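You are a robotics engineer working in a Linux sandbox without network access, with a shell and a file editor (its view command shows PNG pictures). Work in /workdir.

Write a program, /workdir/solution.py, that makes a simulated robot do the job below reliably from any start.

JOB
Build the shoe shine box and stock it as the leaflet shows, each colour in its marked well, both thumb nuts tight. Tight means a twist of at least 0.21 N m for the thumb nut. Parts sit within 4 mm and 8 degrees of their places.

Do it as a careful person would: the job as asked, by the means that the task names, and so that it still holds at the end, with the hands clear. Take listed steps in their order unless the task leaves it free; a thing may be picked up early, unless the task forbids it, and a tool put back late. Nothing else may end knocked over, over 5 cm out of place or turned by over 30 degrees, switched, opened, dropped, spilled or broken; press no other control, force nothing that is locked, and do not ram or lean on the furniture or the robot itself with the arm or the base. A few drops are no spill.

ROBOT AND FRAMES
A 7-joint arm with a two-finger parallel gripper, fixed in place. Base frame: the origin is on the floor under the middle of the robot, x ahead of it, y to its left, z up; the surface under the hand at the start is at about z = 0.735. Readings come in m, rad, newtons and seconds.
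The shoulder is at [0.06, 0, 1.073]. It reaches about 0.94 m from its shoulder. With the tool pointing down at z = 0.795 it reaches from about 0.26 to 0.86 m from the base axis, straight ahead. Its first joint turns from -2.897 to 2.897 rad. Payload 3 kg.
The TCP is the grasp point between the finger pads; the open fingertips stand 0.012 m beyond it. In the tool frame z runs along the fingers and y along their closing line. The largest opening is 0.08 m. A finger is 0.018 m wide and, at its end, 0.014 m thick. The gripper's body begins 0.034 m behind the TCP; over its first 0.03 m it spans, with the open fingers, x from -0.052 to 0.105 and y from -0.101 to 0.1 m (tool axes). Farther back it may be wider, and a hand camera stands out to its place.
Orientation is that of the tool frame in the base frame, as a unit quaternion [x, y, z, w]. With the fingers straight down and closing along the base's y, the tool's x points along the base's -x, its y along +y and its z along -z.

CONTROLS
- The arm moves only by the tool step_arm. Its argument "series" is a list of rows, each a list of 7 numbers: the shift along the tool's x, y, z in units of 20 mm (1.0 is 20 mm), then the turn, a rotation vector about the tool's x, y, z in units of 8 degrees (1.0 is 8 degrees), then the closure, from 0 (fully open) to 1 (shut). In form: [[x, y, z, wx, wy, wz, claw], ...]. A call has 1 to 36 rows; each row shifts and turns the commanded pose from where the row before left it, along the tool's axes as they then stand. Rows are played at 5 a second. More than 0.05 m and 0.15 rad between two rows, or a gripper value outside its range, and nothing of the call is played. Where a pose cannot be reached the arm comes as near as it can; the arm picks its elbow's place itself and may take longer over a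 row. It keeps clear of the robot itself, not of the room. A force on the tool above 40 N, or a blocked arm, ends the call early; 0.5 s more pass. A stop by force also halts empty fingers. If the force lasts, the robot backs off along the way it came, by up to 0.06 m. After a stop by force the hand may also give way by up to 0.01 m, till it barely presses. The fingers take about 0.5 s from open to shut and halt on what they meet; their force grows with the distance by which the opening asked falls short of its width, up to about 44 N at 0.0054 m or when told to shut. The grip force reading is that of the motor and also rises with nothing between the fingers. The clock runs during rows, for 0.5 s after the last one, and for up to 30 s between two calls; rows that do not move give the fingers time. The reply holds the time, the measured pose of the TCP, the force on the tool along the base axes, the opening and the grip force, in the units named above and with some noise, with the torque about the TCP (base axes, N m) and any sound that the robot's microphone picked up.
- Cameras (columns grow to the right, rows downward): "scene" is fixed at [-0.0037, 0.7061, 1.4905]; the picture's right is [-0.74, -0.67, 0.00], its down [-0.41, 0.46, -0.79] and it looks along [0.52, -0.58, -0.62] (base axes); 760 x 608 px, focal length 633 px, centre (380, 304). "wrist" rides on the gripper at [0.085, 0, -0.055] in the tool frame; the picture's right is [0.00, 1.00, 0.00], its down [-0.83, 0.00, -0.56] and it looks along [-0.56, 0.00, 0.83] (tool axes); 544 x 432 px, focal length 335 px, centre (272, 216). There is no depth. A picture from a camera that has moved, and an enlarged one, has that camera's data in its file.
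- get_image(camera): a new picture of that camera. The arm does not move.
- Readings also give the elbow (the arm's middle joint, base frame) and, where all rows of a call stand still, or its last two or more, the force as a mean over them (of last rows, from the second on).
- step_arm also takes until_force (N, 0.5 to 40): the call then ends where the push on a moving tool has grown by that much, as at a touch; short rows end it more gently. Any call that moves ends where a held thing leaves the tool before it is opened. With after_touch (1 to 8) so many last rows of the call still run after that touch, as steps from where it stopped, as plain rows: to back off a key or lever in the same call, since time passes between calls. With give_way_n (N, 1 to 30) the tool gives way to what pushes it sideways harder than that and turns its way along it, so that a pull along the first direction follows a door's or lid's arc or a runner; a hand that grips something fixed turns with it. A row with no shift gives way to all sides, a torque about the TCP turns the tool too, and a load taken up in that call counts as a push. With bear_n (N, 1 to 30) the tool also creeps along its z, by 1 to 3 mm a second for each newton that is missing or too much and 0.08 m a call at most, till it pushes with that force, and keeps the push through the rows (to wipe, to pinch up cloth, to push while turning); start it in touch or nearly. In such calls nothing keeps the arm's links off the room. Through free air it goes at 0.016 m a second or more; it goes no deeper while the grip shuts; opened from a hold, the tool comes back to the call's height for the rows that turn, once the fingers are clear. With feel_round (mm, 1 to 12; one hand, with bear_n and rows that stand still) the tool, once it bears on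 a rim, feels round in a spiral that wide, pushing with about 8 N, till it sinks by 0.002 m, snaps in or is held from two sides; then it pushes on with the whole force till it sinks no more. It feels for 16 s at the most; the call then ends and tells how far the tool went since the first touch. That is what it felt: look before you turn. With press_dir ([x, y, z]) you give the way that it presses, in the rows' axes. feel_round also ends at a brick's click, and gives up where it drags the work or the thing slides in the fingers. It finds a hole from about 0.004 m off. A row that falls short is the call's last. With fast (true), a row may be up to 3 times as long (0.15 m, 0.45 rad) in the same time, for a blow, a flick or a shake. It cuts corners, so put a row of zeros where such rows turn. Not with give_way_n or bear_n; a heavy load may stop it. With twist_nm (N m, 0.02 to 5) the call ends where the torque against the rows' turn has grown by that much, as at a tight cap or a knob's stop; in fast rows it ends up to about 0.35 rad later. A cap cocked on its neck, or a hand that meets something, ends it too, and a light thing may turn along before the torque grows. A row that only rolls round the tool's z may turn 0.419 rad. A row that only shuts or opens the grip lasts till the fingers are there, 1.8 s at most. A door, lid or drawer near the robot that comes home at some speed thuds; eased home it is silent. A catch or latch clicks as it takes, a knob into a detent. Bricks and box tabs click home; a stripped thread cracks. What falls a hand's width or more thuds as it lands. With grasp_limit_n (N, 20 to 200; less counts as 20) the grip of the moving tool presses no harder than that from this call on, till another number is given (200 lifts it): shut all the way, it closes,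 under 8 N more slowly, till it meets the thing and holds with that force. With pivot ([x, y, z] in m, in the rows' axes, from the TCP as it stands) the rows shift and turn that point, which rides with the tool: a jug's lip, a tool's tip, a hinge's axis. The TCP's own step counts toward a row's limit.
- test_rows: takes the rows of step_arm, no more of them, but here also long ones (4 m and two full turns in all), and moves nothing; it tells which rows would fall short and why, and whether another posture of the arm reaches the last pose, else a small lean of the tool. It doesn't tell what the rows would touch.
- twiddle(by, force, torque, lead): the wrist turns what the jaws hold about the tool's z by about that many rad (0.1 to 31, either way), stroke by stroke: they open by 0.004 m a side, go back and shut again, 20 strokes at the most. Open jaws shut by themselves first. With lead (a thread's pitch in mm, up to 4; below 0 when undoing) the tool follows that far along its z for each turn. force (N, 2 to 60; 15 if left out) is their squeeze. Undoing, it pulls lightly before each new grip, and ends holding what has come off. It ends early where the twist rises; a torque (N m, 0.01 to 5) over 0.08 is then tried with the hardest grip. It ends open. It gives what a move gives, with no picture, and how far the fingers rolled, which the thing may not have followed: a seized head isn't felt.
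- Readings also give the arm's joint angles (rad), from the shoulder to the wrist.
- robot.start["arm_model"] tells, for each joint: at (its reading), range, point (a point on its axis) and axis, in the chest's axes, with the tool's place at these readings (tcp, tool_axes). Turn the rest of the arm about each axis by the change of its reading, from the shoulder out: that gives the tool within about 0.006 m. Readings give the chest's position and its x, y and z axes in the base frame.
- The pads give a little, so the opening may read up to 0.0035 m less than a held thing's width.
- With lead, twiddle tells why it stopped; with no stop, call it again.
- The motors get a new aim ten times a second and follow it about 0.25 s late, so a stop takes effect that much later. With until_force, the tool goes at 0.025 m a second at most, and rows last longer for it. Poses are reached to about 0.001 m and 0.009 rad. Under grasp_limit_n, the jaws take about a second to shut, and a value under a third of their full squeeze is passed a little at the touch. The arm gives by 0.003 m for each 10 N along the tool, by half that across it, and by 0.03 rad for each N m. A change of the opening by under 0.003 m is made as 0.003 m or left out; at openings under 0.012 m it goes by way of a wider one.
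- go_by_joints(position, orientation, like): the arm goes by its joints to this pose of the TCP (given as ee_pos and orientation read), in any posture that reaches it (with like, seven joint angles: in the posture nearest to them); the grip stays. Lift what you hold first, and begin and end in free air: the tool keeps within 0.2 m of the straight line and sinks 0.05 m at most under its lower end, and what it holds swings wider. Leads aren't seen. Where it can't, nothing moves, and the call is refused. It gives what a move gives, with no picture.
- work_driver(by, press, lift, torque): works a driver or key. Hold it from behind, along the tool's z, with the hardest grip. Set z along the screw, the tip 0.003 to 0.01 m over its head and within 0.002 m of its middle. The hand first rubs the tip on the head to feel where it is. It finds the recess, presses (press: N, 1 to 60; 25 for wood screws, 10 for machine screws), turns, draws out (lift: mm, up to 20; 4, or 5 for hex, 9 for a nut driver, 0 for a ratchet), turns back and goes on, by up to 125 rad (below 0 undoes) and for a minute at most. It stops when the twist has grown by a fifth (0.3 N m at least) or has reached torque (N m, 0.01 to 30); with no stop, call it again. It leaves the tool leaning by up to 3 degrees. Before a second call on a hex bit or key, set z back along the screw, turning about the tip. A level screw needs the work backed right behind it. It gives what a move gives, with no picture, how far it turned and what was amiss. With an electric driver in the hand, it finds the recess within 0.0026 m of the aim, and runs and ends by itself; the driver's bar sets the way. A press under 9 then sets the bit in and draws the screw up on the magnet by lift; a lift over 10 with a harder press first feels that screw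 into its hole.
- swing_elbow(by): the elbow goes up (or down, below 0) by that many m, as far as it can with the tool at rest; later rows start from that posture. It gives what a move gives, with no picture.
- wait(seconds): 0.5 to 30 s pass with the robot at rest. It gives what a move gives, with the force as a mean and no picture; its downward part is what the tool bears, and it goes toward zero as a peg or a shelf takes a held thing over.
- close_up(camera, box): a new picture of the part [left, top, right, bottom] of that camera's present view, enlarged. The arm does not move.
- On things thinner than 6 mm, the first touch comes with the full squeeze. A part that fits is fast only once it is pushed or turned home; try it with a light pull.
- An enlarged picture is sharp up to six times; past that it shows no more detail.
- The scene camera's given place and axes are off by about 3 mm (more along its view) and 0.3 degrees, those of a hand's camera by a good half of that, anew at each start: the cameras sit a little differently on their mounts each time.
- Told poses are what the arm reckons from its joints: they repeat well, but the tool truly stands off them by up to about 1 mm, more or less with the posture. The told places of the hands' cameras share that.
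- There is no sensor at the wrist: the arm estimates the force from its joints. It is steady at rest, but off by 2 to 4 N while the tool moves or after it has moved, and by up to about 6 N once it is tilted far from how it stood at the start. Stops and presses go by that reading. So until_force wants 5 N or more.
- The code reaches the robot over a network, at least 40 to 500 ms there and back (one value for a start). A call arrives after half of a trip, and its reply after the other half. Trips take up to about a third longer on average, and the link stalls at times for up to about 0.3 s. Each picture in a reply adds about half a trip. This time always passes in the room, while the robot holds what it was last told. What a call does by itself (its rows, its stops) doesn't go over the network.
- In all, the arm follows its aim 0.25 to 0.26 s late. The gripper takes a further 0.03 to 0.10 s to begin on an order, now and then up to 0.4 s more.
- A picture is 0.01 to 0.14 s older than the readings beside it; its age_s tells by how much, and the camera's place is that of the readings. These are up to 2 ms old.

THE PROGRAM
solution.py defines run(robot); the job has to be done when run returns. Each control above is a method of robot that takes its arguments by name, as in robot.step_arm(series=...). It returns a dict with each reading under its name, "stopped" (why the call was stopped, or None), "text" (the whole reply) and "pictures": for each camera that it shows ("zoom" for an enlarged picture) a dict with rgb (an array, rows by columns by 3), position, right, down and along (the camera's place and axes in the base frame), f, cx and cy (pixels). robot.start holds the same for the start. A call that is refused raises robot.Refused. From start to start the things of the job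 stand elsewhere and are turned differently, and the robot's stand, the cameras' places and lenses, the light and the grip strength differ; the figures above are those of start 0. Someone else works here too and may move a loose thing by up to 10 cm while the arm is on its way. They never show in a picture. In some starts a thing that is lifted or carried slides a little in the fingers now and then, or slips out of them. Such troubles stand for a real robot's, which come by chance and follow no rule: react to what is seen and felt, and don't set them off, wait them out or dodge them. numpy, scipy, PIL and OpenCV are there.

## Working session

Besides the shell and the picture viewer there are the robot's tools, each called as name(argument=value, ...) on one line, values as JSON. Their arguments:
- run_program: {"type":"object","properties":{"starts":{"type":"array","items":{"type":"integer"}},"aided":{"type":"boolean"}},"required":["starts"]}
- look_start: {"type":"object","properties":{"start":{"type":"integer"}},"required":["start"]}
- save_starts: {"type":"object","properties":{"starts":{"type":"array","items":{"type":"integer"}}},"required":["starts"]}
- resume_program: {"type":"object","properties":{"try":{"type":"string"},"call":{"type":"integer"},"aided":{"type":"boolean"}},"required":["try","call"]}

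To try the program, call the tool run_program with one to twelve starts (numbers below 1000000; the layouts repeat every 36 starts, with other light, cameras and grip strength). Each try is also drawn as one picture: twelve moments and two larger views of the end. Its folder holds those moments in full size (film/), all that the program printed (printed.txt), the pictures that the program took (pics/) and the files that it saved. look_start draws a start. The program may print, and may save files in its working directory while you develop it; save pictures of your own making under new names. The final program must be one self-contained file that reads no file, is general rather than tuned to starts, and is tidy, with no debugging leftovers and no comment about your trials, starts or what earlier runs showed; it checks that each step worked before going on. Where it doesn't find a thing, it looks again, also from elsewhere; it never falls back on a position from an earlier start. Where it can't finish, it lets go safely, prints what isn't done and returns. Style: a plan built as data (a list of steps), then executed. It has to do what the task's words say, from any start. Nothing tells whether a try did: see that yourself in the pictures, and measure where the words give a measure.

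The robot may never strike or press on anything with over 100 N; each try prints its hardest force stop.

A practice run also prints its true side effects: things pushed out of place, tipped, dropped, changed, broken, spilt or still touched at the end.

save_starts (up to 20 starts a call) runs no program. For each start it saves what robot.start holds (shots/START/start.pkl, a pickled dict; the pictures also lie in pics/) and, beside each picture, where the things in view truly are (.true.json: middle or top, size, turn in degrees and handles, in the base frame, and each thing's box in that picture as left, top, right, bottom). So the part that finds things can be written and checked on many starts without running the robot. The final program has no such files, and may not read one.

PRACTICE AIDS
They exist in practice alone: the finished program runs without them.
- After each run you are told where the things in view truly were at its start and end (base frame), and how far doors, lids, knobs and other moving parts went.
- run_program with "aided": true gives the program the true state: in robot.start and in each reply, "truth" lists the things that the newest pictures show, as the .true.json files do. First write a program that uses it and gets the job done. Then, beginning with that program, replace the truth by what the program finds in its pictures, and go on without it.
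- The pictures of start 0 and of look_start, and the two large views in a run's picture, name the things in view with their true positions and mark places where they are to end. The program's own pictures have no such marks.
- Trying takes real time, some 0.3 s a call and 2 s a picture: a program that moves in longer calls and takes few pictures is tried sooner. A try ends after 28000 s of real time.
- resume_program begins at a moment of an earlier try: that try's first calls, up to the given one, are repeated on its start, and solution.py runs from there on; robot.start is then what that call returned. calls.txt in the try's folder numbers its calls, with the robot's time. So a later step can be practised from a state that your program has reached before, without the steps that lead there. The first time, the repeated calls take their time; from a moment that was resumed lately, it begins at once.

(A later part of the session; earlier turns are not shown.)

```bash
cd /workdir && cat src/d_sight.py src/e_search.py
```

```text
# ---------------------------------------------------------------------------------------------- seeing

def hand_pieces(tool, gap):
    """The hand as shapes with their poses."""
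    return [(PALM, tool), *[(FINGER, tool @ spin(side) @ pose(gap / 2 * Y)) for side in (0, np.pi)]]


def camera_pose(picture):
    axes = np.transpose([picture[name] for name in ("right", "down", "along")])
    return pose(picture["position"], Rotation.from_matrix(axes).as_matrix())


class View:
    """One picture of the hand camera, which rides on the tool at the pose lens."""

    def __init__(self, picture, tool, gap, lens):
        self.rgb, self.tool, self.gap, self.pose = picture["rgb"], tool, gap, tool @ lens
        self.f, self.centre = picture["f"], np.array([picture["cx"], picture["cy"]]) - 0.5

    @property
    def eye(self):
        return self.pose[:3, 3]

    def project(self, points):
        lens = np.array([[self.f, 0, self.centre[0]], [0, self.f, self.centre[1]], Z]) @ inverse(self.pose)[:3]
        local = lens[:, :3].astype(points.dtype) @ points.reshape(-1, 3).T + lens[:, 3:].astype(points.dtype)
        return np.stack(local[:2] / np.maximum(local[2], MM), -1).reshape(points.shape[:-1] + (2,))

    def frames(self, pixels, border=2):
        return ((pixels > border) & (pixels < np.array(self.rgb.shape[1::-1]) - 1 - border)).all(-1)

    def shows(self, points, blockers=()):
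        """Which points lie in the picture, with neither the hand nor a blocker (shape, pose) in front."""
        seen = self.frames(self.project(points))
        for margin, pieces in ((1.5 * MM, hand_pieces(self.tool, self.gap)), (0.7 * MM, blockers)):
            for shape, T in pieces:
                seen[seen] = ~shape.hides(place(inverse(T), self.eye), carry(inverse(T), points[seen]), margin)
        return seen


def sample(image, pixels):
    """The image's values at pixels (rows, columns, 2)."""
    return cv2.remap(image, pixels.astype(np.float32), None, cv2.INTER_LINEAR, borderMode=cv2.BORDER_REPLICATE)


def sample_many(image, pixels):
    return np.concatenate([sample(image, pixels[first:first + 30000]) for first in range(0, len(pixels), 30000)])


Marks = namedtuple("Marks", "points across pixel offsets strengths")


def edge_marks(view, shape, T, blockers, reach):
    """For each visible edge point of the shape, the colour steps that the picture has within reach across the edge."""
    points, directions, printed = shape.edges(place(inverse(T), view.eye))
    points, directions = carry(T, points), directions @ T[:3, :3].T
    seen = view.shows(points, blockers) & (np.linalg.norm(np.cross(unit(points - view.eye), directions), axis=1) > 0.25)
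    points, directions, printed = points[seen], directions[seen], printed[seen]
    if len(points) == 0:
        return Marks(points, points, np.zeros(0), np.zeros((0, 31)), np.zeros((0, 31)))
    across = unit(np.cross(points - view.eye, directions))
    pixels = view.project(points)
    sideways, along = [(view.project(points + 0.1 * MM * way) - pixels) / (0.1 * MM) for way in (across, directions)]
    pixel = 1 / np.linalg.norm(sideways, axis=1)
    stride = np.maximum(reach / 16, 0.6 * pixel)[:, None]
    steps = np.arange(-18, 19)
    track = pixels[:, None] + (steps * stride)[..., None] * sideways[:, None]
    image = cv2.GaussianBlur(view.rgb.astype(np.float32), (0, 0), np.clip(np.median(stride[:, 0] / pixel), 0.7, 3))
    colours = np.mean([sample(image, track + k * unit(along)[:, None]) for k in (-2.4, -1.2, 0, 1.2, 2.4)], 0)
    slope, ridge = colours[:, 3:-1] - colours[:, 1:-3], colours[:, 2:-2] - (colours[:, 4:] + colours[:, :-4]) / 2
    change = np.linalg.norm(np.where(printed[:, None, None], ridge, slope), axis=2)
    before, here, after = change[:, :-2], change[:, 1:-1], change[:, 2:]
    peak = (here > before) & (here >= after) & view.frames(track[:, 3:-3], 0)
    offsets = (steps[3:-3] + peak * 0.5 * (before - after) / np.minimum(before - 2 * here + after, -1e-6)) * stride
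    contrast = (here / (4 + 0.06 * colours[:, 3:-3].mean(2))) ** 2
    return Marks(points, across, pixel, offsets, peak * contrast / (1 + contrast))


def agree(marks, slopes, leeway, start, reach):
    """The step that lays the edges on their marks, held towards start by the leeway of each of its values."""
    step = np.zeros(len(leeway))
    noise = np.hypot(0.6 * marks.pixel, 0.2 * MM)
    for share in (0.5, 0.35, 0.25, 0.18, 0.12, 0.12):
        spread = np.maximum(share * reach, 1.3 * noise)
        miss = marks.offsets - (slopes @ step)[:, None]
        belief = marks.strengths * np.exp(-0.5 * (miss / spread[:, None]) ** 2)
        belief = belief ** 2 / ((belief ** 2).sum(1, keepdims=True) + 0.05)
        weighted = slopes / (spread ** 2)[:, None]
        step = np.linalg.solve(weighted.T @ (slopes * belief.sum(1)[:, None]) + np.diag(leeway ** -2.0),
                               weighted.T @ (belief * marks.offsets).sum(1) + start / leeway ** 2)
    miss = (marks.offsets - (slopes @ step)[:, None]) / (1.6 * noise[:, None])
    return step, (marks.strengths * np.exp(-0.5 * miss ** 2)).max(1)


def slopes_of(marks, T):
    """How far each edge point moves across its edge as the frame T is nudged."""
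    return np.hstack([marks.across @ T[:3, :3], np.cross(marks.points - T[:3, 3], marks.across) @ T[:3, :3]])


def step_between(A, B):
    D = inverse(A) @ B
    return np.concatenate([D[:3, 3], turn_vector(D[:3, :3])])


def joined(marks):
    return Marks(*(np.concatenate(part) for part in zip(*marks)))


Fit = namedtuple("Fit", "pose quality count")


def fit(shape, T, views, leeway, blockers=(), reaches=(5, 3, 1.5, 1.5)):
    """The pose near T at which the shape's edges lie on those in the views, and the share of them that do.

    The leeway is in millimetres and degrees, along and about the shape's own axes through its middle.
    """
    leeway, centre = np.array(leeway) * np.repeat([MM, DEG], 3) + 1e-7, pose(shape.middle)
    first = T = T @ centre
    for reach in reaches:
        marks = joined(edge_marks(view, shape, T @ inverse(centre), blockers, reach * MM) for view in views)
        step, matches = agree(marks, slopes_of(marks, T), leeway, step_between(T, first), reach * MM)
        T = nudged(T, step)
    return Fit(T @ inverse(centre), matches.sum() / (len(matches) + 3), len(matches))


def calibrate(T, views, blockers):
    """Fits the base together with the camera's place on its mount; corrects the views and returns both."""
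    leeway = np.array([20, 20, 0.5, 0.02, 0.02, 10, 3, 3, 3, 0.3, 0.3, 0.3]) * np.tile(np.repeat([MM, DEG], 3), 2)
    first, mount = T, pose()
    for reach in np.array([8, 5, 3, 2, 1.5, 1.5]) * MM:
        marks = [edge_marks(view, BASE, T, blockers, reach) for view in views]
        slopes = np.concatenate([np.hstack([slopes_of(m, T), -slopes_of(m, view.pose)]) for m, view in zip(marks, views)])
        start = np.concatenate([step_between(T, first), step_between(mount, pose())])
        step, matches = agree(joined(marks), slopes, leeway, start, reach)
        T, mount = nudged(T, step[:6]), nudged(mount, step[6:])
        for view in views:
            view.pose = nudged(view.pose, step[6:])
    return Fit(T, matches.mean(), len(matches)), mount


# ---------------------------------------------------------------------------------------------- searching

# Each paint is a few tones, as mean and spread of (brightness, warmth, redness) against the bare table's.
PAINTS = {
    "wood": [((-0.03, -0.03, 0), (0.13, 0.035, 0.012)), ((-0.15, 0.03, 0), (0.16, 0.04, 0.014)),
             ((-0.35, 0.1, 0.05), (0.14, 0.04, 0.015)), ((-0.65, 0.11, 0.05), (0.17, 0.05, 0.02)),
             ((-0.5, 0.22, 0.11), (0.2, 0.07, 0.022)), ((-0.7, 0.1, 0.12), (0.2, 0.08, 0.022))],
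    "black": [((-1.6, -0.25, 0.05), (0.45, 0.13, 0.035)), ((-0.8, -0.17, 0.02), (0.3, 0.09, 0.03))],
    "brown": [((-1.2, 0.25, 0.2), (0.4, 0.19, 0.047)), ((-0.4, 0, 0.13), (0.25, 0.11, 0.035))],
    "cream": [((0.1, -0.15, 0), (0.13, 0.04, 0.013)), ((-0.3, -0.08, 0), (0.22, 0.04, 0.016))],
    "white": [((0.22, -0.34, 0.03), (0.13, 0.04, 0.013)), ((-0.1, -0.29, 0.04), (0.2, 0.06, 0.015))],
    "blue": [((-0.7, -1.1, -0.03), (0.3, 0.28, 0.06))],
    "yellow": [((-0.4, 0.7, -0.22), (0.3, 0.2, 0.08))],
    "red": [((-0.8, 0.43, 0.66), (0.25, 0.13, 0.16))],
    "green": [((-0.65, -0.43, -0.57), (0.25, 0.15, 0.17))],
}


def paint_maps(view):
    """The picture's tones, and for each paint how likely (0 to 255) each pixel is to show it."""
    red, green, blue = np.moveaxis(np.log(cv2.GaussianBlur(view.rgb.astype(np.float32), (0, 0), 0.8) + 8), 2, 0)
    tones = np.stack([green, red - blue, red - 1.6 * green + 0.6 * blue], -1)
    some = tones[::3, ::3].reshape(-1, 3)
    wood = some[(np.abs(some[:, 1] - 0.45) < 0.25) & (np.abs(some[:, 2] + 0.05) < 0.08)]
    wood = wood if len(wood) > 100 else some
    tones -= np.median(wood[wood[:, 0] >= np.percentile(wood[:, 0], 60)], 0)
    odds = {paint: sum((1 + (((tones - np.float32(mean)) / np.float32(spread)) ** 2).sum(-1) / 8) ** -5 / np.float32(np.prod(spread))
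                       for mean, spread in known) for paint, known in PAINTS.items()}
    odds["wood"] *= 2
    total = sum(odds.values()) + 0.3
    return (tones / (0.25, 0.12, 0.08)).astype(np.float16), {paint: (255 * value / total).astype(np.uint8) for paint, value in odds.items()}


class Survey:
    """Several views of one stretch of table, searched for things."""

    def __init__(self, views):
        self.views = views
        self.tones, self.paints = zip(*map(paint_maps, views))
        self.clear = [self._clear(view) for view in views]
        self.random = np.random.default_rng(0)
        spots = np.array([view.eye + view.pose[:3, 2] * (TABLE - view.eye[2]) / view.pose[2, 2] for view in views])
        self.xs, self.ys = (np.arange(low - 0.35, high + 0.35, 4 * MM) for low, high in zip(spots.min(0), spots.max(0)[:2]))

    @staticmethod
    def _clear(view):
        """1 for the pixels that no finger hides."""
        clear = np.ones(view.rgb.shape[:2], np.float32)
        for finger, T in hand_pieces(view.tool, view.gap)[1:]:
            pixels = view.project(carry(T, finger.skin + 2 * MM * finger.normals))
            cv2.fillConvexPoly(clear, cv2.convexHull(pixels.astype(np.int32)), 0)
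        return cv2.copyMakeBorder(clear[1:-1, 1:-1], 1, 1, 1, 1, cv2.BORDER_CONSTANT, value=0)

    def _plane(self, height):
        return np.stack(np.broadcast_arrays(self.xs, self.ys[:, None], TABLE + height), -1).astype(np.float32)

    def _slants(self, height):
        """The edges that the views show on a level plane, as strength times (cos, sin) of twice their angle."""
        total, count = 0, 1.0
        for view, clear in zip(self.views, self.clear):
            pixels = view.project(self._plane(height))
            image = np.log(sample(cv2.GaussianBlur(view.rgb, (0, 0), 1.2), pixels).astype(np.float32) + 30)
            dx, dy = (cv2.Sobel(image, cv2.CV_32F, *way) for way in ((1, 0), (0, 1)))
            slant = np.stack([(dy * dy - dx * dx).sum(2), -2 * (dx * dy).sum(2)], -1)
            seen = cv2.erode(sample(clear, pixels), np.ones((3, 3)))[..., None]
            total, count = total + seen * slant / (np.linalg.norm(slant, axis=2, keepdims=True) + 0.5), count + seen
        return cv2.GaussianBlur(total / count, (0, 0), 0.6)

    def by_outline(self, shape, heights=(0,), avoid=(), count=5):
        """The level poses, at one of the heights and clear of the poses to avoid, at which the level edges match best."""
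        points, directions, _ = shape.edges(Z)
        lying = np.abs(directions[:, 2]) < 0.01
        points, directions, half = points[lying], directions[lying], int(np.linalg.norm(shape.high[:2]) / (4 * MM)) + 2
        tiers = np.round(points[:, 2] / (4 * MM)) * 4 * MM
        found, taken = [], sum(np.linalg.norm(self._plane(0) - T[:3, 3], axis=2) < 0.22 for T in avoid)
        for height in heights:
            fields = {tier: cv2.split(self._slants(height + tier)) for tier in np.unique(tiers) if (tiers == tier).sum() > 40}
            for yaw in around(120):
                cells = np.round(carry(spin(yaw), points)[:, :2] / (4 * MM)).astype(int) + half
                angles, score = 2 * (heading(directions) + yaw), np.float32(-1e3 * taken)
                for tier, field_pair in fields.items():
                    for slants, wanted in zip(field_pair, (np.cos(angles), np.sin(angles))):
                        kernel = np.zeros((2 * half + 1,) * 2, np.float32)
                        kernel[cells[tiers == tier, 1], cells[tiers == tier, 0]] = wanted[tiers == tier]
                        score = score + cv2.filter2D(slants, -1, kernel, borderType=cv2.BORDER_CONSTANT)
                for _ in range(2):
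                    _, best, _, (column, row) = cv2.minMaxLoc(score)
                    found.append((best, flat(self.xs[column], self.ys[row], yaw, TABLE + height)))
                    cv2.circle(score, (column, row), 15, -1e3, -1)
        scores, poses = (np.array(part) for part in zip(*found))
        return poses[leaders(carry(poses, np.array([shape.low, shape.high])), scores, 0.03, count)]

    def _likeness(self, shape, poses, images, width):
        """How clearly the paint ends at the shape's outline, looking this far to either side, for each pose."""
        scores, count = 0, 0.7
        points, first, second = np.moveaxis(self.random.permutation(shape.rims)[:250 if width > 3 * MM else None], 1, 0).astype(np.float32)
        inward, poses = min(width, 0.15 * np.median(shape.high - shape.low)), poses.astype(np.float32)
        for view, image, clear in zip(self.views, images, self.clear):
            eyes = place(inverse(poses), view.eye).astype(np.float32)
            a, b = (eyes @ normals.T - (normals * points).sum(1) for normals in (first, second))
            which, rim = np.nonzero((a * b < 0) | (np.arange(len(points)) == 0))
            outward = unit(first[rim] * np.abs(b[which, rim, None]) + second[rim] * np.abs(a[which, rim, None]))
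            at, outward = (np.einsum("nij,nj->ni", poses[which, :3, :3], v) for v in (points[rim], outward))
            pixels = view.project((at + poses[which, :3, 3])[:, None] + np.float32([[-inward], [width]]) * outward[:, None])
            values = sample_many(image, pixels)
            step, seen = values[:, 0] - values[:, 1], sample_many(clear, pixels[:, :1])[:, 0]
            contrast = np.einsum("ni,ni->n", step[:, :3], step[:, :3])
            merit = 0.45 * step[:, 3] + 0.15 * values[:, 0, 3] + 0.4 * contrast / (1 + contrast)
            total, shown, merit = (np.bincount(which, v, len(poses)) for v in (None, seen, seen * merit))
            weight = np.clip(2 * shown / total - 0.5, 0, 1)
            scores, count = scores + weight * merit / (shown + 1e-9), count + weight
        return scores / count

    def spots(self, shape, paint, count):
        """The points in space at which the views agree on a patch of the paint."""
        width = np.median(shape.high - shape.low) / (4 * MM)
        heights = np.arange(0.012, max(shape.high[2], 0.04) + 0.005, 0.009)
        layers = []
        for height in heights:
            total, seen = 0, 1.0
            for view, paints, clear in zip(self.views, self.paints, self.clear):
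                pixels = view.project(self._plane(height))
                image, shown = sample(paints[paint], pixels).astype(np.float32), sample(clear, pixels)
                patch = cv2.blur(image, (3, 3)) - cv2.blur(image, (int(1.5 * width) * 2 + 1,) * 2)
                total, seen = total + shown * np.sqrt(np.maximum(patch, 0)), seen + shown
            layers.append(total / seen)
        best, layer = np.max(layers, 0), np.argmax(layers, 0)
        spots = []
        for _ in range(count):
            column, row = cv2.minMaxLoc(best)[3]
            spots.append((self.xs[column], self.ys[row], TABLE + heights[layer[row, column]]))
            cv2.circle(best, (column, row), int(max(width, 7)), 0, -1)
        return np.array(spots)

    def by_paint(self, look, paint, spots, count):
        """The poses near the spots, low over the table, at which the look's outline suits the paint best."""
        shape, size = look.shape, look.shape.high - look.shape.low
        images = [np.dstack([tones, (0.65 * paints[paint] + 0.35 * (255 - paints["wood"])) / 255]).astype(np.float32)
                  for tones, paints in zip(self.tones, self.paints)]
        tries = 40 + 4 * len(look.attitudes)
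        poses = pose(np.repeat(spots, tries, 0), np.resize(look.attitudes, (tries * len(spots), 3, 3)))
        poses = poses @ pose(-shape.middle + self.random.uniform(-0.35, 0.35, (len(poses), 3)) * size)
        ends = shape.middle + np.outer((-0.5, 0.5), size[2] * Z if len(shape.profile) else size * X)
        strides = np.geomspace(max(0.01, 0.13 * np.median(size)), MM, 8 + int(size.max() / 0.05))
        for stride in strides:
            lowest = (poses[:, 2, :3] @ shape.corners.T).min(1) + poses[:, 2, 3] - TABLE - shape.low[2]
            poses[:, 2, 3] += np.clip(lowest, -MM, look.highest) - lowest
            scores = self._likeness(shape, poses, images, MM + 0.45 * stride) - 2 * np.clip(lowest - 0.01, 0, 0.02)
            kept = leaders(carry(poses, ends), scores, 0.015 + 0.03 * (stride < 2 * MM), count + int(min(stride, 0.01) / MM))
            best = poses[kept], scores[kept]
            steps = self.random.normal(size=(len(kept), 24, 6)) * stride
            steps *= np.concatenate([0.35 + np.minimum(size, 0.2) / 0.1, 1.4 * np.array(look.sway) / size.max()])
            steps[:, 0] = 0
            poses = (nudged((poses[kept] @ pose(shape.middle))[:, None], steps) @ pose(-shape.middle)).reshape(-1, 4, 4)
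        return best

    def share(self, shape, T, paint):
        """How much of what the views show of the shape has the paint."""
        total, count = 0, 1e-6
        points, normals = carry(T, shape.skin), shape.normals @ T[:3, :3].T
        for view, paints, clear in zip(self.views, self.paints, self.clear):
            pixels = view.project(points)[None]
            weight = np.maximum((normals * unit(view.eye - points)).sum(1) - 0.3, 0) * sample(clear, pixels)[0]
            total, count = total + weight @ sample(paints[paint], pixels)[0] / 255, count + weight.sum()
        return total / count


def leaders(marks, scores, apart, count):
    """The indices of the best scores whose marks (points) lie apart."""
    scores, kept = scores.copy(), []
    while len(kept) < count and scores.max() > -np.inf:
        kept.append(scores.argmax())
        scores[np.linalg.norm(marks - marks[kept[-1]], axis=2).max(1) < apart] = -np.inf
    return kept
```

```bash
cd /workdir && cat src/f_things.py src/g_plan.py
```

```text
# ---------------------------------------------------------------------------------------------- the things

# A look is one way in which a thing may stand or lie: the piece of it that shows its paint, the attitudes to
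# start from, how freely these vary about its three axes, and how high it may rest.
Look = namedtuple("Look", "shape attitudes sway highest", defaults=[0.037])


def tipped(degrees, count):
    return np.concatenate([turn(np.outer(around(count), Z)) @ turn(angle * DEG * X) for angle in degrees])


def disc_looks(shape):
    return [Look(shape, tipped([0], 1), (0, 0, 0)), Look(shape, tipped([18], 8), (0.5, 0.5, 0))]


def stick_looks(top, shape):
    return [Look(top, tipped([0], 1), (0, 0, 0)), Look(shape, tipped([65, 80, 90], 24), (1, 1, 0))]


def panel_looks(shape):
    return [Look(shape, tipped([0], 48), (0, 0, 1)), Look(shape, tipped([-90, -25, 25, 90], 36), (3, 1, 1))]


def holds(grips, tilts, depths, flips=(0,), ease=30):
    """Tool poses in a part's frame and their costs, from points (x, z) to grip and the depths of these in the fingers."""
    grip, tilt, depth, flip = grid(range(len(grips)), tilts, depths, flips)
    x, z = np.array(grips)[grip].T
    poses = flat(x * MM, 0, flip * np.pi, z * MM) @ pose(R=tool_axes(0 * tilt, tilt * DEG)) @ pose(np.outer(-depth * MM, Z))
    return poses, np.minimum((tilt / ease) ** 2, 1.5 + np.abs(tilt) / 30) + (x / 45) ** 2 + (depth - min(depths)) / 5 + grip / 20


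@dataclass(eq=False)
class Kind:
    """A kind of part. Its seat takes it from entry above its place on; it may be let go as much as a drop too high."""
    name: str
    shape: Shape
    looks: list
    holds: tuple
    width: float
    entry: float
    drops: tuple = (0,)
    spins: int = 1

    @property
    def round(self):
        return len(self.shape.profile) > 0

    def leeway(self, millimetres, degrees):
        return [millimetres] * 3 + [degrees, degrees, 0 if self.round else degrees]


ALL_TILTS = np.array([0, *np.outer([10, 20, 30, 40, 50, 60, 75, 90, 110, 130, 150, 180], (1, -1)).ravel()])
SOME_TILTS = ALL_TILTS[:7]

TINS = Kind("tin", TIN, disc_looks(LID), holds([(0, 14), (0, 16), (0, 10.5)], ALL_TILTS, (5, 8)), 44 * MM, 7.7 * MM, (0, 3 * MM), 24)
BOTTLES = Kind("bottle", BOTTLE, stick_looks(BOTTLE, BOTTLE), holds([(0, 83)], ALL_TILTS, (3, 7)), 21 * MM, 16 * MM, (0,), 24)
DAUBERS = Kind("dauber", DAUBER, stick_looks(BRUSH, DAUBER), holds([(0, 65)], ALL_TILTS, (3, 7, 9)), 24 * MM, 16 * MM, (0,), 24)
NUTS = Kind("thumb nut", NUT, disc_looks(NUT), holds([(0, 10.5)], ALL_TILTS, (7, 9)), 29.5 * MM, 16 * MM, (0,), 24)
SIDES = Kind("side panel", SIDE, panel_looks(SIDE),
             holds([(x, z) for z in (36, 43) for x in (24, -24, 34, -34, 46, -46)], SOME_TILTS, (3, 6), (0, 1)), 8 * MM, 54 * MM,
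             (0, 4 * MM))
DIVIDERS = Kind("divider", DIVIDER, panel_looks(DIVIDER), holds([(x, z) for z in (40, 46) for x in (0, 21, -21)], SOME_TILTS, (3, 7)),
                8 * MM, 52 * MM, (0, 4 * MM, 8 * MM, 12 * MM), 2)
ENDS = Kind("end panel", END, panel_looks(END), holds([(x, z) for z in (110, 117) for x in (0, 18, -18, 24, -24)], SOME_TILTS, (3, 6)),
            8 * MM, 54 * MM, (0, 4 * MM), 2)
RESTS = Kind("foot rest", REST, [], holds([(x, 6) for x in (0, 20, -20)], SOME_TILTS, (6,), (0, 1)), 54 * MM, 28 * MM)


@dataclass(eq=False)
class Thing:
    kind: Kind
    paint: str
    pose: np.ndarray = None
    near: np.ndarray = None
    done: bool = False

    def __str__(self):
        return f"{self.paint} {self.kind.name}"


Find = namedtuple("Find", "merit kind paint pose")


def overlap(shape, T, others):
    """The share of the shape's core that lies inside any of the others (shape, pose)."""
    points = carry(T, shape.skin[::3] - 3.5 * MM * shape.normals[::3])
    return max([np.mean(other.distance(carry(inverse(U), points)) < 0) for other, U in others], default=0)


def finds(survey, kind, paint, known):
    """What may be a thing of this kind and paint in the survey, apart from the known things (shape, pose)."""
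    spots = survey.spots(kind.shape, paint, 12 if kind.round else 16)
    for look in kind.looks:
        for T, likeness in zip(*survey.by_paint(look, paint, spots, 3)):
            if likeness > 0.2 and overlap(kind.shape, T, known) < 0.45:
                twins = [T, T @ spin(np.pi)] if kind is SIDES else [T]
                best = max((fit(kind.shape, U, survey.views, kind.leeway(4, 6 if any(look.sway[:2]) else 1), reaches=(4, 3, 2))
                            for U in twins), key=lambda f: f.quality)
                yield Find(likeness + best.quality + 0.5 * survey.share(look.shape, best.pose, paint), kind, paint, best.pose)


def identify(survey, wanted, known):
    """Gives poses to those of the wanted things that the survey shows, the most evident first."""
    taken = []
    found = [find for kind, paint in dict.fromkeys((t.kind, t.paint) for t in wanted) for find in finds(survey, kind, paint, known)]
    for find in sorted(found, key=lambda f: -f.merit):
        thing = next((t for t in wanted if t.pose is None and (t.kind, t.paint) == (find.kind, find.paint)), None)
        if thing and find.merit > 0.9 and overlap(find.kind.shape, find.pose, known) < 0.45 and overlap(find.kind.shape, find.pose, taken) < 0.05:
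            thing.pose = find.pose
            taken.append((find.kind.shape, find.pose))


# ---------------------------------------------------------------------------------------------- planning

HIGH = TABLE + 0.19
SLACK = 3.5 * MM


def hand_points(gap):
    """Points of the hand in the tool's frame, and the room that each one takes."""
    rows = [np.column_stack([carry(T, shape.skin), np.full(len(shape.skin), 0 if shape is FINGER else 2 * MM)])
            for shape, T in [*hand_pieces(pose(), gap), (CAMERA, pose())]]
    wrist = np.array([(0, 0, -150, 48), (0, -58, -135, 40), (0, 55, -122, 18)]) * MM
    return np.concatenate([*rows, wrist])


def part_points(shape):
    return np.column_stack([shape.skin[::3], np.zeros(len(shape.skin[::3]))])


def clearance(poses, spheres, solids, floor=TABLE, within=0.012):
    """For each pose, the least distance of its spheres (x, y, z, radius) from the floor and the solids (shape, pose)."""
    least = np.zeros(len(poses))
    for first in range(0, len(poses), 200):
        some = poses[first:first + 200].astype(np.float32)
        x, y, z = (some[:, i, :3] @ spheres[:, :3].T.astype(np.float32) + some[:, i, 3:] for i in range(3))
        room = np.minimum(z - floor - spheres[:, 3], within)
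        reach = (spheres[:, 3] + within).astype(np.float32)
        for shape, T in solids:
            low, high = np.percentile(carry(T, shape.corners), (0, 100), axis=0).astype(np.float32)
            at = np.nonzero((z < high[2] + reach) & (x > low[0] - reach) & (x < high[0] + reach)
                            & (y > low[1] - reach) & (y < high[1] + reach))
            points, radii = carry(inverse(T), np.column_stack([x[at], y[at], z[at]])), spheres[at[1], 3]
            for group in (radii < 5 * MM, radii >= 5 * MM):
                if group.any():
                    where = at[0][group], at[1][group]
                    room[where] = np.minimum(room[where], shape.distance(points[group], within + radii[group].max()) - radii[group])
        least[first:first + 200] = room.min(1)
    return least


def arm_clearance(chain, q, solids):
    """The least distance of the forearm and the wrist from the table and the solids."""
    tools, joints, _ = chain.forward(q)
    centres = np.stack([place(tools, -0.225 * Z), *[joints[:, 4] + share * (joints[:, 3] - joints[:, 4]) for share in (0, 0.3, 0.6)]], 1)
    return clearance(pose(centres.reshape(-1, 3)), np.array([[0, 0, 0, 0.075]]), solids, within=0.03).reshape(-1, 4).min(1)


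def way_up(tools):
    """The direction nearest to straight up in which the open fingers slide off what they straddle."""
    closing = tools[..., :3, 1]
    return unit(Z - closing * closing[..., 2:])


def rise(tools, spheres, least):
    """How far each tool has to rise for its spheres to pass over everything."""
    lowest = (tools[..., 2, :3] @ spheres[:, :3].T - spheres[:, 3]).min(-1) + tools[..., 2, 3]
    return np.maximum(HIGH - lowest, least)


def stances(chain, tools, gap, solids, lift):
    """The cost of standing at each tool pose, having come down from lift above it, and the posture up there."""
    costs, postures = np.full(len(tools), np.inf), np.zeros((len(tools), 7))
    lean = np.arcsin(tools[:, 2, 0])
    ok = np.flatnonzero((tools[:, 2, 2] < -0.3) & (np.abs(tools[:, 2, 1]) < 0.65))
    room = clearance(tools[ok], hand_points(gap), solids)
    ok, room = ok[room > 0.8 * MM], room[room > 0.8 * MM]
    if len(ok):
        q, joints = chain.postures(tools[ok])
        ok, room, q, joints = (v[joints > 0.05] for v in (ok, room, q, joints))
    if len(ok):
        postures[ok], reached = chain.solve(shifted(tools[ok], lift * way_up(tools[ok])), q, 12)
        joints = np.minimum(joints, chain.room(postures[ok]))
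        cost = (3 * np.maximum(1 - room / (6 * MM), 0) ** 2 + 0.4 * (1 - room / 0.012) + 5 * np.maximum(1 - joints / 0.45, 0) ** 2
                + 0.03 * (q[:, 6] ** 2 + q[:, 4] ** 2) + 1 + tools[ok, 2, 2] + 2 * np.minimum(lean[ok], 0) ** 2)
        costs[ok] = np.where(reached & (joints > 0.05) & (arm_clearance(chain, q, solids) > 5 * MM), cost, np.inf)
    return costs, postures


def column_clear(tool, gap, solids):
    tools = shifted(tool, np.outer(np.array([8, 18, 32, 50, 75, 110]) * MM, way_up(tool)))
    return clearance(tools, hand_points(gap), solids).min() > 0.5 * MM


def placements(chain, kind, hold, goals, solids, drops):
    """The cost of each hold (first axis) for putting the part at each goal, with the tool poses and drops for it."""
    tools = goals @ hold[:, None]
    costs, chosen = np.full(tools.shape[:2], np.inf), np.zeros(tools.shape[:2])
    for drop in drops:
        todo = costs > 2
        cost = stances(chain, shifted(tools[todo], drop * Z), kind.width + 2 * SLACK, solids, 0.17)[0] + drop / (5 * MM)
        chosen[todo] = np.where(cost < costs[todo], drop, chosen[todo])
        costs[todo] = np.minimum(cost, costs[todo])
    return costs, shifted(tools, chosen[..., None] * Z), chosen


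def best_placement(costs, tools, kind, solids):
    for index in np.argsort(costs)[:12]:
        if np.isfinite(costs[index]) and column_clear(tools[index], kind.width + 2 * SLACK, solids):
            return index
    return None


Move = namedtuple("Move", "cost tool gap hold")


def plan_pick(chain, thing, goals, goal_costs, solids, drops, upright=False):
    """The best way to take the thing so that it can be put at one of the goals, or None."""
    kind = thing.kind
    hold, hold_costs = kind.holds
    tools = thing.pose @ spin(around(kind.spins)) @ hold[:, None]
    usable = (tools[..., 2, 2].min(1) < -0.3) & ((goals @ hold[:, None])[..., 2, 2].min(1) < -0.3)
    usable &= clearance(hold, hand_points(kind.width + 2 * SLACK), [(kind.shape, pose())], floor=-1) > 1.5 * MM
    usable &= (hold[:, 2, 2] < -0.999) | (not upright)
    best = None
    for limit in (0.8, 2, 3.5, 5, 20):
        batch = np.flatnonzero(usable & (hold_costs < limit))
        usable[batch] = False
        picks = tools[batch].reshape(-1, 4, 4)
        options = []
        for slack, extra in ((7 * MM, 0), (SLACK, 1.5)) if len(batch) else ():
            cost = stances(chain, picks, kind.width + 2 * slack, solids, 0.19)[0] + extra
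            options.append(np.where(picks[:, 2, 0] > -0.45, cost, np.inf).reshape(len(batch), -1))
        live = np.isfinite(np.min(options, (0, 2))) if options else np.zeros(0, bool)
        if live.any():
            batch, options = batch[live], np.array(options)[:, live]
            costs, ends, _ = placements(chain, kind, hold[batch], goals, solids, drops)
            costs += goal_costs
            totals = options + (costs.min(1) + hold_costs[batch])[:, None]
            for index in np.argsort(totals, axis=None)[:25]:
                narrow, row, turned = np.unravel_index(index, totals.shape)
                move = Move(totals.flat[index], tools[batch[row], turned], kind.width + 2 * (SLACK if narrow else 7 * MM), hold[batch[row]])
                if not move.cost < (best.cost if best else np.inf):
                    break
                if column_clear(move.tool, move.gap, solids) and best_placement(costs[row], ends[row], kind, solids) is not None:
                    best = move
        if best and best.cost < limit + 1.2:
            break
    return best


def route(chain, start, goal, spheres, solids, floor):
    """Postures that lead from start to goal, raised and drawn in as far as needed to pass everything."""
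    best = None
    for shoulder, elbow in ((0, 0), (0.12, 0), (0.3, 0.15), (0.5, 0.4), (0.8, 0.7)):
        offset = np.array([0, -shoulder, 0, elbow, 0, 0, 0])
        stops = np.clip([start, start + offset, goal + offset, goal] if shoulder else [start, goal], chain.low + 0.02, chain.high - 0.02)
        path = np.concatenate([np.linspace(a, b, 3 + int(np.abs(b - a).max() / 0.06)) for a, b in zip(stops, stops[1:])])
        room = np.minimum(clearance(chain.forward(path)[0], spheres, solids, floor, 0.03), arm_clearance(chain, path, solids))
        margin = room.min() - min(0.025, 0.8 * room[0], 0.8 * room[-1], room[0] - MM, room[-1] - MM)
        if best is None or margin > best[0]:
            best = margin, stops
        if margin >= 0:
            break
    if best[0] < -0.015:
        raise Trouble("there is no clear way for the arm")
    return [q for a, b in zip(best[1], best[1][1:]) for q in legs(chain, a, b)]


def legs(chain, a, b):
    """Splits a move of the joints till each leg keeps the tool near a straight line."""
    points = chain.forward(np.linspace(a, b, 9))[0][:, :3, 3]
    off = points - np.linspace(points[0], points[-1], 9)
    if np.linalg.norm(off, axis=1).max() < 0.1 and points[:, 2].min() > points[[0, -1], 2].min() - 0.03:
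        return [b]
    return legs(chain, a, (a + b) / 2) + legs(chain, (a + b) / 2, b)
```

```bash
cd /workdir && cat src/h_scene.py src/i_work.py src/y_job.py
```

```text
# ---------------------------------------------------------------------------------------------- keeping track

# Places to look at, as (x, y) in the base's frame, swing from the line of the arm and slant, in degrees.
RACK_SIGHTS = [(-0.37, 0, 0, 30), (-0.37, 0, 40, 12), (-0.37, 0, -55, 15)]
STOCK_SIGHTS = [(0.3, 0, -45, 30), (0.33, 0.12, 0, 25), (0.33, -0.1, 0, 5), (0.35, 0, 45, 25), (0.2, 0.1, 20, 10)]
BASE_SIGHTS = [(0, 0, 90, 30), (0, 0, 0, 5), (0, 0, 0, 45), (0, 0, -90, 30)]
SURE = 0.45


class Scene:
    """What is known of the table and of the hand's load, and the moves through free air to learn more."""

    def __init__(self, arm, things):
        self.arm, self.things = arm, things
        self.fixtures, self.marks = {}, {}
        self.held, self.in_hand = None, None
        self.floor = TABLE + 0.27
        self.first_picture = arm.robot.start["pictures"]["wrist"]
        self.lens = self.told_lens = inverse(arm.tool) @ camera_pose(self.first_picture)

    @property
    def base(self):
        return self.fixtures[BASE]

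    def solids(self, *without):
        standing = [t for t in self.things if t.pose is not None and t is not self.held and t not in without]
        return [(shape, T) for shape, T in self.fixtures.items() if shape not in without] + [(t.kind.shape, t.pose) for t in standing]

    def blockers(self, *without):
        """What may hide things from the camera, the hand's load included."""
        load = [(self.held.kind.shape, self.arm.tool @ self.in_hand)] if self.held and self.held not in without else []
        return [(shape, T) for shape, T in self.solids(*without) if shape not in (RACK, TRAY, LEAFLET)] + load

    def spheres(self):
        load = np.zeros((0, 3)) if self.held is None else carry(self.in_hand, self.held.kind.shape.skin[::3])
        return np.concatenate([hand_points(self.arm.gap), np.column_stack([load, np.zeros(len(load))])])

    def rise(self):
        """Lifts the hand till it and its load pass over everything."""
        way = way_up(self.arm.aim)
        lift = rise(self.arm.aim, self.spheres(), 0) / way[2]
        if lift > 3 * MM:
            self.check(self.arm.move(shifted(self.arm.aim, lift * way)))

    def travel(self, q):
        for stop in route(self.arm.chain, self.arm.q, q, self.spheres(), self.solids(), self.floor):
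            self.check(self.arm.jump(stop))

    def check(self, stopped):
        """Raises if a move was stopped or the load has gone."""
        if self.held and self.arm.gap < self.held.kind.width - 5.5 * MM:
            thing, self.held = self.held, None
            thing.pose, thing.near = None, place(self.arm.tool, self.in_hand[:3, 3])
            raise Trouble(f"the {thing} has left the fingers")
        if stopped:
            raise Trouble(f"the arm was stopped: {stopped}")

    def picture(self, points=None):
        """A view from where the hand stands, enlarged on the points if there are any."""
        arm, box = self.arm, None
        if points is not None:
            size = np.array(self.first_picture["rgb"].shape[1::-1])
            pixels = np.clip(View(self.first_picture, arm.tool, arm.gap, self.lens).project(points), 0, size)
            share = np.clip((np.ptp(pixels, axis=0) / size).max(), 0.2, 1)
            corner = np.clip((pixels.min(0) + pixels.max(0) - share * size) / 2, 0, (1 - share) * size)
            box = [int(v) for v in (*corner, *(corner + share * size))] if share < 0.85 else None
        reply = arm.robot.close_up(camera="wrist", box=box) if box else arm.robot.get_image(camera="wrist")
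        picture = reply["pictures"]["zoom" if box else "wrist"]
        arm.retrim((camera_pose(picture) @ inverse(self.told_lens))[:3, :3])
        return View(picture, arm.tool, arm.gap, self.lens)

    def gaze(self, target, swing, slant, distance, points=None):
        """The view of a target from about this swing, slant (degrees) and distance, in a list; none if out of reach."""
        chain = self.arm.chain
        farther, share, more = grid((0, 0.05, 0.12), (1, 0.7, 0.4), (0, 10, -10, 20, 30))
        axes = tool_axes(heading(target - chain.shoulder) + share * swing * DEG, (slant + more) * DEG)
        tools = pose(target, axes @ turn(np.pi / 2 * Z)) @ pose(np.outer(-distance - farther, Z)) @ inverse(self.lens)
        q, room = chain.postures(tools)
        free = (room > 0.08) & (clearance(tools, self.spheres(), self.solids(), self.floor, 0.03) > 0.02)
        free &= arm_clearance(chain, q, self.solids()) > 0.025
        if not free.any():
            return []
        self.travel(q[np.where(free, 20 * farther + 3 * (1 - share) + np.abs(more) / 15, np.inf).argmin()])
        self.arm.pause()
        return [self.picture(points)]

    def tour(self, sights, distance=0.42):
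        return [view for x, y, *angles in sights for view in self.gaze(place(self.base, (x, y, 0.025)), *angles, distance)]

    def find_flat(self, shape, survey, **search):
        """The best fit of a shape that lies level, either way round."""
        poses = [T @ spin(angle) for T in survey.by_outline(shape, **search) for angle in (0, np.pi)]
        return max((fit(shape, T, survey.views, [8, 8, 0, 0, 0, 3], reaches=(8, 5, 3)) for T in poses), key=lambda f: f.quality)

    def find_base(self):
        """Sweeps the table ever more widely till the base shows, and returns the views."""
        shoulder, views = self.arm.chain.shoulder, []
        ahead = heading(self.arm.tool[:3, 3] - shoulder)
        for swings in ((0, -40, 40), (20, -20), (65, -65), (90, -90)):
            for swing in swings:
                views += self.gaze(np.append((shoulder + 0.58 * level(ahead + swing * DEG))[:2], TABLE), 0, 20, 0.58)
            found = self.find_flat(BASE, Survey(views), count=3)
            if found.quality > SURE:
                self.fixtures[BASE] = found.pose
                return views
        raise Trouble("the base is nowhere to be seen")

    def find_leaflet(self, views):
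        """The leaflet stands in the way behind the base; the hand keeps high unless it is found."""
        attitudes = turn(np.outer(heading(self.base[:3, 0]) + np.linspace(-0.6, 0.6, 9), Z))
        spots = carry(self.base, box(np.linspace(-0.3, 0.3, 11), np.linspace(0.12, 0.42, 6), (0.05,)))
        poses, _ = Survey(views).by_paint(Look(LEAFLET_FOOT, attitudes, (0, 0, 1), 0), "white", spots, 5)
        found = max((fit(LEAFLET, T, views, [8, 8, 0, 0, 0, 3], reaches=(8, 5, 3)) for T in poses), key=lambda f: f.quality)
        if found.quality > SURE:
            self.fixtures[LEAFLET], self.floor = found.pose, HIGH - 0.03

    def read_marks(self, steps, views):
        """Notes for each of the steps, all of one kind, the paint that its well is marked with."""
        paints = [thing.paint for thing in self.things if thing.kind is steps[0].kind]
        shown = np.zeros((len(steps), len(paints)))
        for view in views:
            maps = paint_maps(view)[1]
            for row, step in enumerate(steps):
                points = carry(self.base, step.mark)
                pixels = view.project(points[view.shows(points, self.blockers(BASE))])[None]
                shown[row] += [sample(maps[paint], pixels).sum() if pixels.size else 0 for paint in paints]
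        for row, column in zip(*linear_sum_assignment(shown / (shown.sum(1, keepdims=True) + 500), maximize=True)):
            self.marks[steps[row]] = paints[column]

    def explore(self, plan):
        """Finds the base, learns how the camera sits, and finds everything else."""
        self.check(self.arm.move(shifted(self.arm.aim, max(TABLE + 0.41 - self.arm.aim[2, 3], 0) * Z)))
        sweep = self.find_base()
        rack, stock = self.tour(RACK_SIGHTS), self.tour(STOCK_SIGHTS)
        self.find_leaflet(sweep + stock[-1:] + rack[:1])
        near = self.tour(BASE_SIGHTS, 0.3)
        found, mount = calibrate(self.base, sweep + rack + stock + near, [])
        self.fixtures[BASE], self.lens = found.pose, self.lens @ mount
        rack, stock = Survey(rack), Survey(stock)
        tray = self.find_flat(TRAY, stock, avoid=[self.base], count=3)
        rest = self.find_flat(REST, rack, heights=[0.018], avoid=[self.base])
        if tray.quality > SURE:
            self.fixtures[TRAY] = tray.pose
        if rest.quality > SURE:
            self.fixtures[RACK] = next(t for t in self.things if t.kind is RESTS).pose = rest.pose
        for survey, is_round in ((rack, False), (stock, True)):
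            identify(survey, [t for t in self.things if t.pose is None and t.kind.round == is_round], self.solids(RACK, TRAY))
        for kind in dict.fromkeys(step.kind for step in plan if step.mark is not None):
            self.read_marks([step for step in plan if step.kind is kind], near)

    def search(self, thing):
        """Looks for a thing round where it was last, then all over the table."""
        places = [] if thing.near is None else [np.append(thing.near[:2], TABLE + 0.02)]
        places += list(carry(self.base, box((0.33, 0, -0.36), (0.12, -0.12), (0.02,))))
        for target in sorted(places, key=lambda p: np.linalg.norm(p - places[0])):
            survey = Survey([view for angles in ((-60, 22), (0, 12), (60, 22)) for view in self.gaze(target, *angles, 0.4)])
            identify(survey, [t for t in self.things if t.pose is None], self.solids(RACK, TRAY))
            if thing.pose is not None:
                return
        raise Trouble(f"the {thing} is nowhere to be seen")

    def refit(self, thing, views, millimetres=3, degrees=5, starts=(np.eye(3),), reaches=(4, 2.5, 1.5, 1.5)):
        shape, centre = thing.kind.shape, pose(thing.kind.shape.middle)
        return max((fit(shape, thing.pose @ centre @ pose(R=R) @ inverse(centre), views, thing.kind.leeway(millimetres, degrees),
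                        self.blockers(thing), reaches) for R in starts), key=lambda f: f.quality)

    def surroundings(self, thing, margin):
        shape = thing.kind.shape
        return carry(thing.pose, box(*np.transpose([shape.low - margin, shape.high + margin])))

    def inspect(self, thing):
        """Measures a thing from two sides, and searches for it if it has gone."""
        for _ in range(2):
            if thing.pose is None:
                self.search(thing)
            centre = place(thing.pose, thing.kind.shape.middle)
            views = [view for swing in (-50, 50)
                     for view in self.gaze(centre, swing, 25, 0.3 if thing.kind.round else 0.36, self.surroundings(thing, 0.04))]
            starts = [np.eye(3), *turn(15 * DEG * level(around(6)))] if thing.kind in (TINS, NUTS) else [np.eye(3)]
            found = self.refit(thing, views, starts=starts)
            if found.quality > 0.35:
                thing.pose = found.pose
                if angle_between(thing.pose[:3, 2], Z) < 3 * DEG:
                    thing.pose = self.refit(thing, views, 1, 0, [thing.pose[:3, :3].T @ tip_onto(thing.pose[:3, 2], Z) @ thing.pose[:3, :3]]).pose
                return views
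            thing.pose, thing.near = None, centre
        raise Trouble(f"the {thing} can't be made out")

    def refit_base(self, views):
        """Measures the base anew; what is in it goes along."""
        found = fit(BASE, self.base, views, [2, 2, 2, 0.1, 0.1, 0.5], self.blockers(BASE), (3, 2, 1.2))
        change = found.pose @ inverse(self.base)
        self.fixtures[BASE] = found.pose
        for thing in self.things:
            if thing.done:
                thing.pose = change @ thing.pose
        return found

    def refit_load(self, views):
        """Measures how the held thing sits in the fingers, taking it to have slid or swung only if that fits clearly better."""
        kind, T = self.held.kind, self.arm.tool @ self.in_hand
        steady = fit(kind.shape, T, views, [2, 0.7, 0.05, 0.3, 0.2, 0] if kind.round else [0.05, 0.7, 0.05, 0, 0.03, 0.1], reaches=(3, 2, 1.5, 1))
        swung = fit(kind.shape, T, views, [3, 0.7, 4, 0.3, 5, 0] if kind.round else [3, 0.7, 4, 0, 5, 0.1], reaches=(5, 2.5, 1.5, 1))
        found = swung if swung.quality > steady.quality + 0.05 else steady
        self.in_hand = inverse(self.arm.tool) @ found.pose
        return found


# ---------------------------------------------------------------------------------------------- handling

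class Worker:
    """Takes things and puts them in their seats."""

    def __init__(self, scene):
        self.scene, self.arm = scene, scene.arm

    def approach(self, tool, spheres):
        """Goes to where the hand can come straight down to the tool pose."""
        way = way_up(tool)
        q, room = self.arm.chain.postures(tool[None])
        q, reached = self.arm.chain.solve(shifted(tool, rise(tool, spheres, 0.06) / way[2] * way)[None], q)
        if room[0] < 0 or not reached[0]:
            raise Trouble("the place is out of reach")
        self.scene.travel(q[0])
        self.arm.pause()

    def settle(self, goal, ends):
        """Brings the ends (points of the tool's frame) to where the goal has them, sideways to a fraction of a millimetre.

        The joints stick and then slip, so the tool is jogged off and back till it comes to rest well enough.
        """
        arm, offsets = self.arm, []
        self.scene.check(arm.move(goal, stride=0.004, rest=1))
        for tries in range(12):
            misses = (carry(arm.tool, ends) - carry(goal, ends)) @ goal[:3, 1]
            if np.abs(misses).max() < (0.2 + 0.025 * tries) * MM:
                break
            offsets.append(step_between(arm.aim, arm.tool))
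            aim = nudged(goal, -np.sum(offsets, 0) / (len(offsets) + 1))
            miss = step_between(goal, arm.tool)
            jog = np.array([0, 1.5 * MM, 0, 0, 0, 0.012]) * np.sign(miss) * (np.abs(miss) > (1, 0.1 * MM, 1, 1, 1, 0.0012))
            self.scene.check(arm.follow([nudged(aim, jog)] * 3 + [aim] * 2))

    def take(self, thing, move, views):
        """Grips the thing, checking on the way down that it is still there, and lifts it."""
        scene, arm, kind = self.scene, self.arm, thing.kind
        thing.pose = move.tool @ inverse(move.hold)
        arm.grip(move.gap)
        self.approach(move.tool, hand_points(move.gap))
        for height in (0.035, 0):
            views = [*views, scene.picture(scene.surroundings(thing, 0.012))]
            found = scene.refit(thing, views[-1:], 2, 1.5)
            if found.quality < 0.3:
                raise Trouble(f"the {thing} is not where it was")
            thing.pose = scene.refit(thing, views, 1.5, 0.3 if kind.round else 1).pose
            tool = pose((thing.pose @ move.hold)[:3, 3], (move.tool if kind.round else thing.pose @ move.hold)[:3, :3])
            if height:
                scene.check(arm.move(shifted(tool, height * way_up(tool)), rest=2))
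            else:
                scene.check(arm.move(tool, stride=0.004, rest=1, until_force=9))
        arm.grip(0, rows=3)
        if not -5 * MM < arm.gap - kind.width < 2 * MM:
            raise Trouble(f"the fingers closed to {arm.gap / MM:.0f} mm on the {thing}")
        scene.held, scene.in_hand = thing, inverse(move.hold)
        scene.check(arm.move(shifted(arm.aim, 0.03 * Z), stride=0.005, until_force=20))
        scene.rise()

    def measure(self):
        """Measures the base and the held thing in one picture."""
        views = [self.scene.picture()]
        self.scene.refit_base(views)
        self.scene.refit_load(views)

    def height(self, seat):
        """How high the held thing's foot is over the seat."""
        return (self.arm.tool @ self.scene.in_hand)[2, 3] - seat[2, 3]

    def put(self, seat_of):
        """Brings the held thing over its seat, aligns it by eye and lowers it in; returns how high it has stayed."""
        scene, arm, kind = self.scene, self.arm, self.scene.held.kind
        arm.pause()
        scene.refit_load([scene.picture()])
        turns = spin(around(kind.spins))
        costs, tools, drops = placements(arm.chain, kind, inverse(scene.in_hand)[None], seat_of() @ turns, scene.solids(), kind.drops)
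        best = best_placement(costs[0], tools[0], kind, scene.solids())
        if best is None:
            raise Trouble(f"the {scene.held} can't be put in as it is held")

        def over(height):
            return shifted(seat_of() @ turns[best], height * Z) @ inverse(scene.in_hand)

        self.approach(over(0), scene.spheres())
        self.measure()
        scene.check(arm.move(over(kind.entry + 0.012), rest=3))
        self.measure()
        if kind.round:
            scene.check(arm.move(over(kind.entry + 3 * MM), stride=0.004, rest=1))
        else:
            self.settle(over(kind.entry + 3 * MM), carry(scene.in_hand, np.outer((-1, 1), kind.shape.high[0] * X)))
        if kind is NUTS:
            return
        self.lower(seat_of(), drops[0, best])

    def stir(self, depth):
        """Sinks slowly by depth while going round in small circles, so that an edge that has caught slips into its seat."""
        rows = np.arange(1, 21)
        radius = 1.4 * MM * np.minimum(1, (20 - rows) / 3)
        offsets = radius[:, None] * level(rows * np.pi / 3) - np.outer(rows / 20 * depth, Z)
        self.scene.check(self.arm.follow(shifted(self.arm.aim, offsets), until_force=25) and None)

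    def lower(self, seat, drop):
        """Lowers the held thing from over its seat till it is home, or within the drop of that."""
        arm, kind = self.arm, self.scene.held.kind

        def down_to(height, stride, force):
            stopped = arm.move(shifted(arm.aim, (height - self.height(seat)) * Z), stride=stride, rest=1, until_force=force)
            self.scene.check(None)
            return stopped

        if kind.round:
            down_to(kind.entry - 5 * MM, MM, 7)
        for _ in range(3):
            if self.height(seat) > kind.entry - 3.5 * MM:
                self.stir(np.clip(self.height(seat) - kind.entry, 0, 3 * MM) + 4 * MM)
            stopped = down_to(drop + 5 * MM, 3 * MM, 10) if self.height(seat) > drop + 7 * MM else None
            stopped = stopped or down_to(drop - 0.5 * MM, 1.5 * MM, 8)
            if self.height(seat) < min(drop + 4 * MM, kind.entry - 2.5 * MM):
                return
            self.stir(2 * MM)
        raise Trouble(f"the {self.scene.held} stops {self.height(seat) / MM:.0f} mm over its seat")

    def release(self):
        scene, arm = self.scene, self.arm
        thing, scene.held = scene.held, None
        thing.pose = arm.tool @ scene.in_hand
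        arm.grip(thing.kind.width + 2 * SLACK, rows=2)
        scene.check(arm.move(shifted(arm.aim, 0.025 * way_up(arm.aim)), stride=0.006))
        scene.rise()

    def fit_in(self, step):
        scene = self.scene

        def seat_of():
            return step.seat(scene)

        things = [t for t in scene.things if (t.kind, t.paint, t.done) == (step.kind, scene.marks.get(step, t.paint), False)]
        thing = min(things, key=lambda t: np.inf if t.pose is None else np.linalg.norm(t.pose[:2, 3] - seat_of()[:2, 3]))
        views = scene.inspect(thing)
        move = plan_pick(self.arm.chain, thing, seat_of() @ spin(around(step.kind.spins)), 0, scene.solids(thing), step.kind.drops,
                         step.kind is NUTS)
        if move is None:
            raise Trouble(f"there is no way to take the {thing}")
        self.take(thing, move, views)
        self.put(seat_of)
        if step.kind is NUTS:
            raise SystemExit
        self.release()
        self.arm.pause()
        views = [scene.picture()]
        scene.refit_base(views)
        thing.pose = scene.refit(thing, views, 1.5, 1).pose
        thing.done = True


# ---------------------------------------------------------------------------------------------- the job

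@dataclass(eq=False)
class Step:
    """One part to put in: its kind, its seat as a function of the scene, and the spot that shows which paint goes there."""
    name: str
    kind: Kind
    seat: object
    mark: np.ndarray = None


def at(x, y, z, degrees=0):
    return lambda scene: scene.base @ flat(x * MM, y * MM, degrees * DEG, z * MM)


def between_cleats(scene):
    a, b = (thing.pose[:3, 3] for thing in scene.things if thing.kind is SIDES)
    return flat(*(a + b)[:2] / 2, heading(a - b), scene.base[2, 3] + 14 * MM)


def dot(x, y, z, radius):
    return ring(radius, z, x, y, 8) * MM


STOCK = {TINS: ["black", "brown", "cream"], BOTTLES: ["blue", "white"], DAUBERS: ["black", "brown", "cream"], SIDES: ["red"] * 2,
         DIVIDERS: ["yellow"], ENDS: ["green"] * 2, RESTS: ["wooden"], NUTS: ["yellow"] * 2}

PLAN = [
    *[Step("a tin into its well", TINS, at(x, y, 28), dot(x, y, 28, 7)) for x, y in TIN_WELLS],
    *[Step("a bottle into its well", BOTTLES, at(x, y, 14), dot(x + 26, y, 30.3, 1.5)) for x, y in BOTTLE_WELLS],
    *[Step("a dauber into its well", DAUBERS, at(x, y, 14), dot(x + 16, y, 30.3, 1.5)) for x, y in DAUBER_WELLS],
    Step("the far side panel, cleats inward", SIDES, at(0, 75.1, 14, 180)),
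    Step("the near side panel, cleats inward", SIDES, at(0, -75.1, 14)),
    Step("the divider between the cleats", DIVIDERS, between_cleats),
    *[Step("an end panel into its slots", ENDS, at(x, 0, 14, 90)) for x in (145.15, -145.15)],
    Step("the foot rest onto the studs", RESTS, at(0, 0, 139)),
    *[Step("a thumb nut tight on its stud", NUTS, at(x, y, 151)) for x, y in STUDS],
]
```

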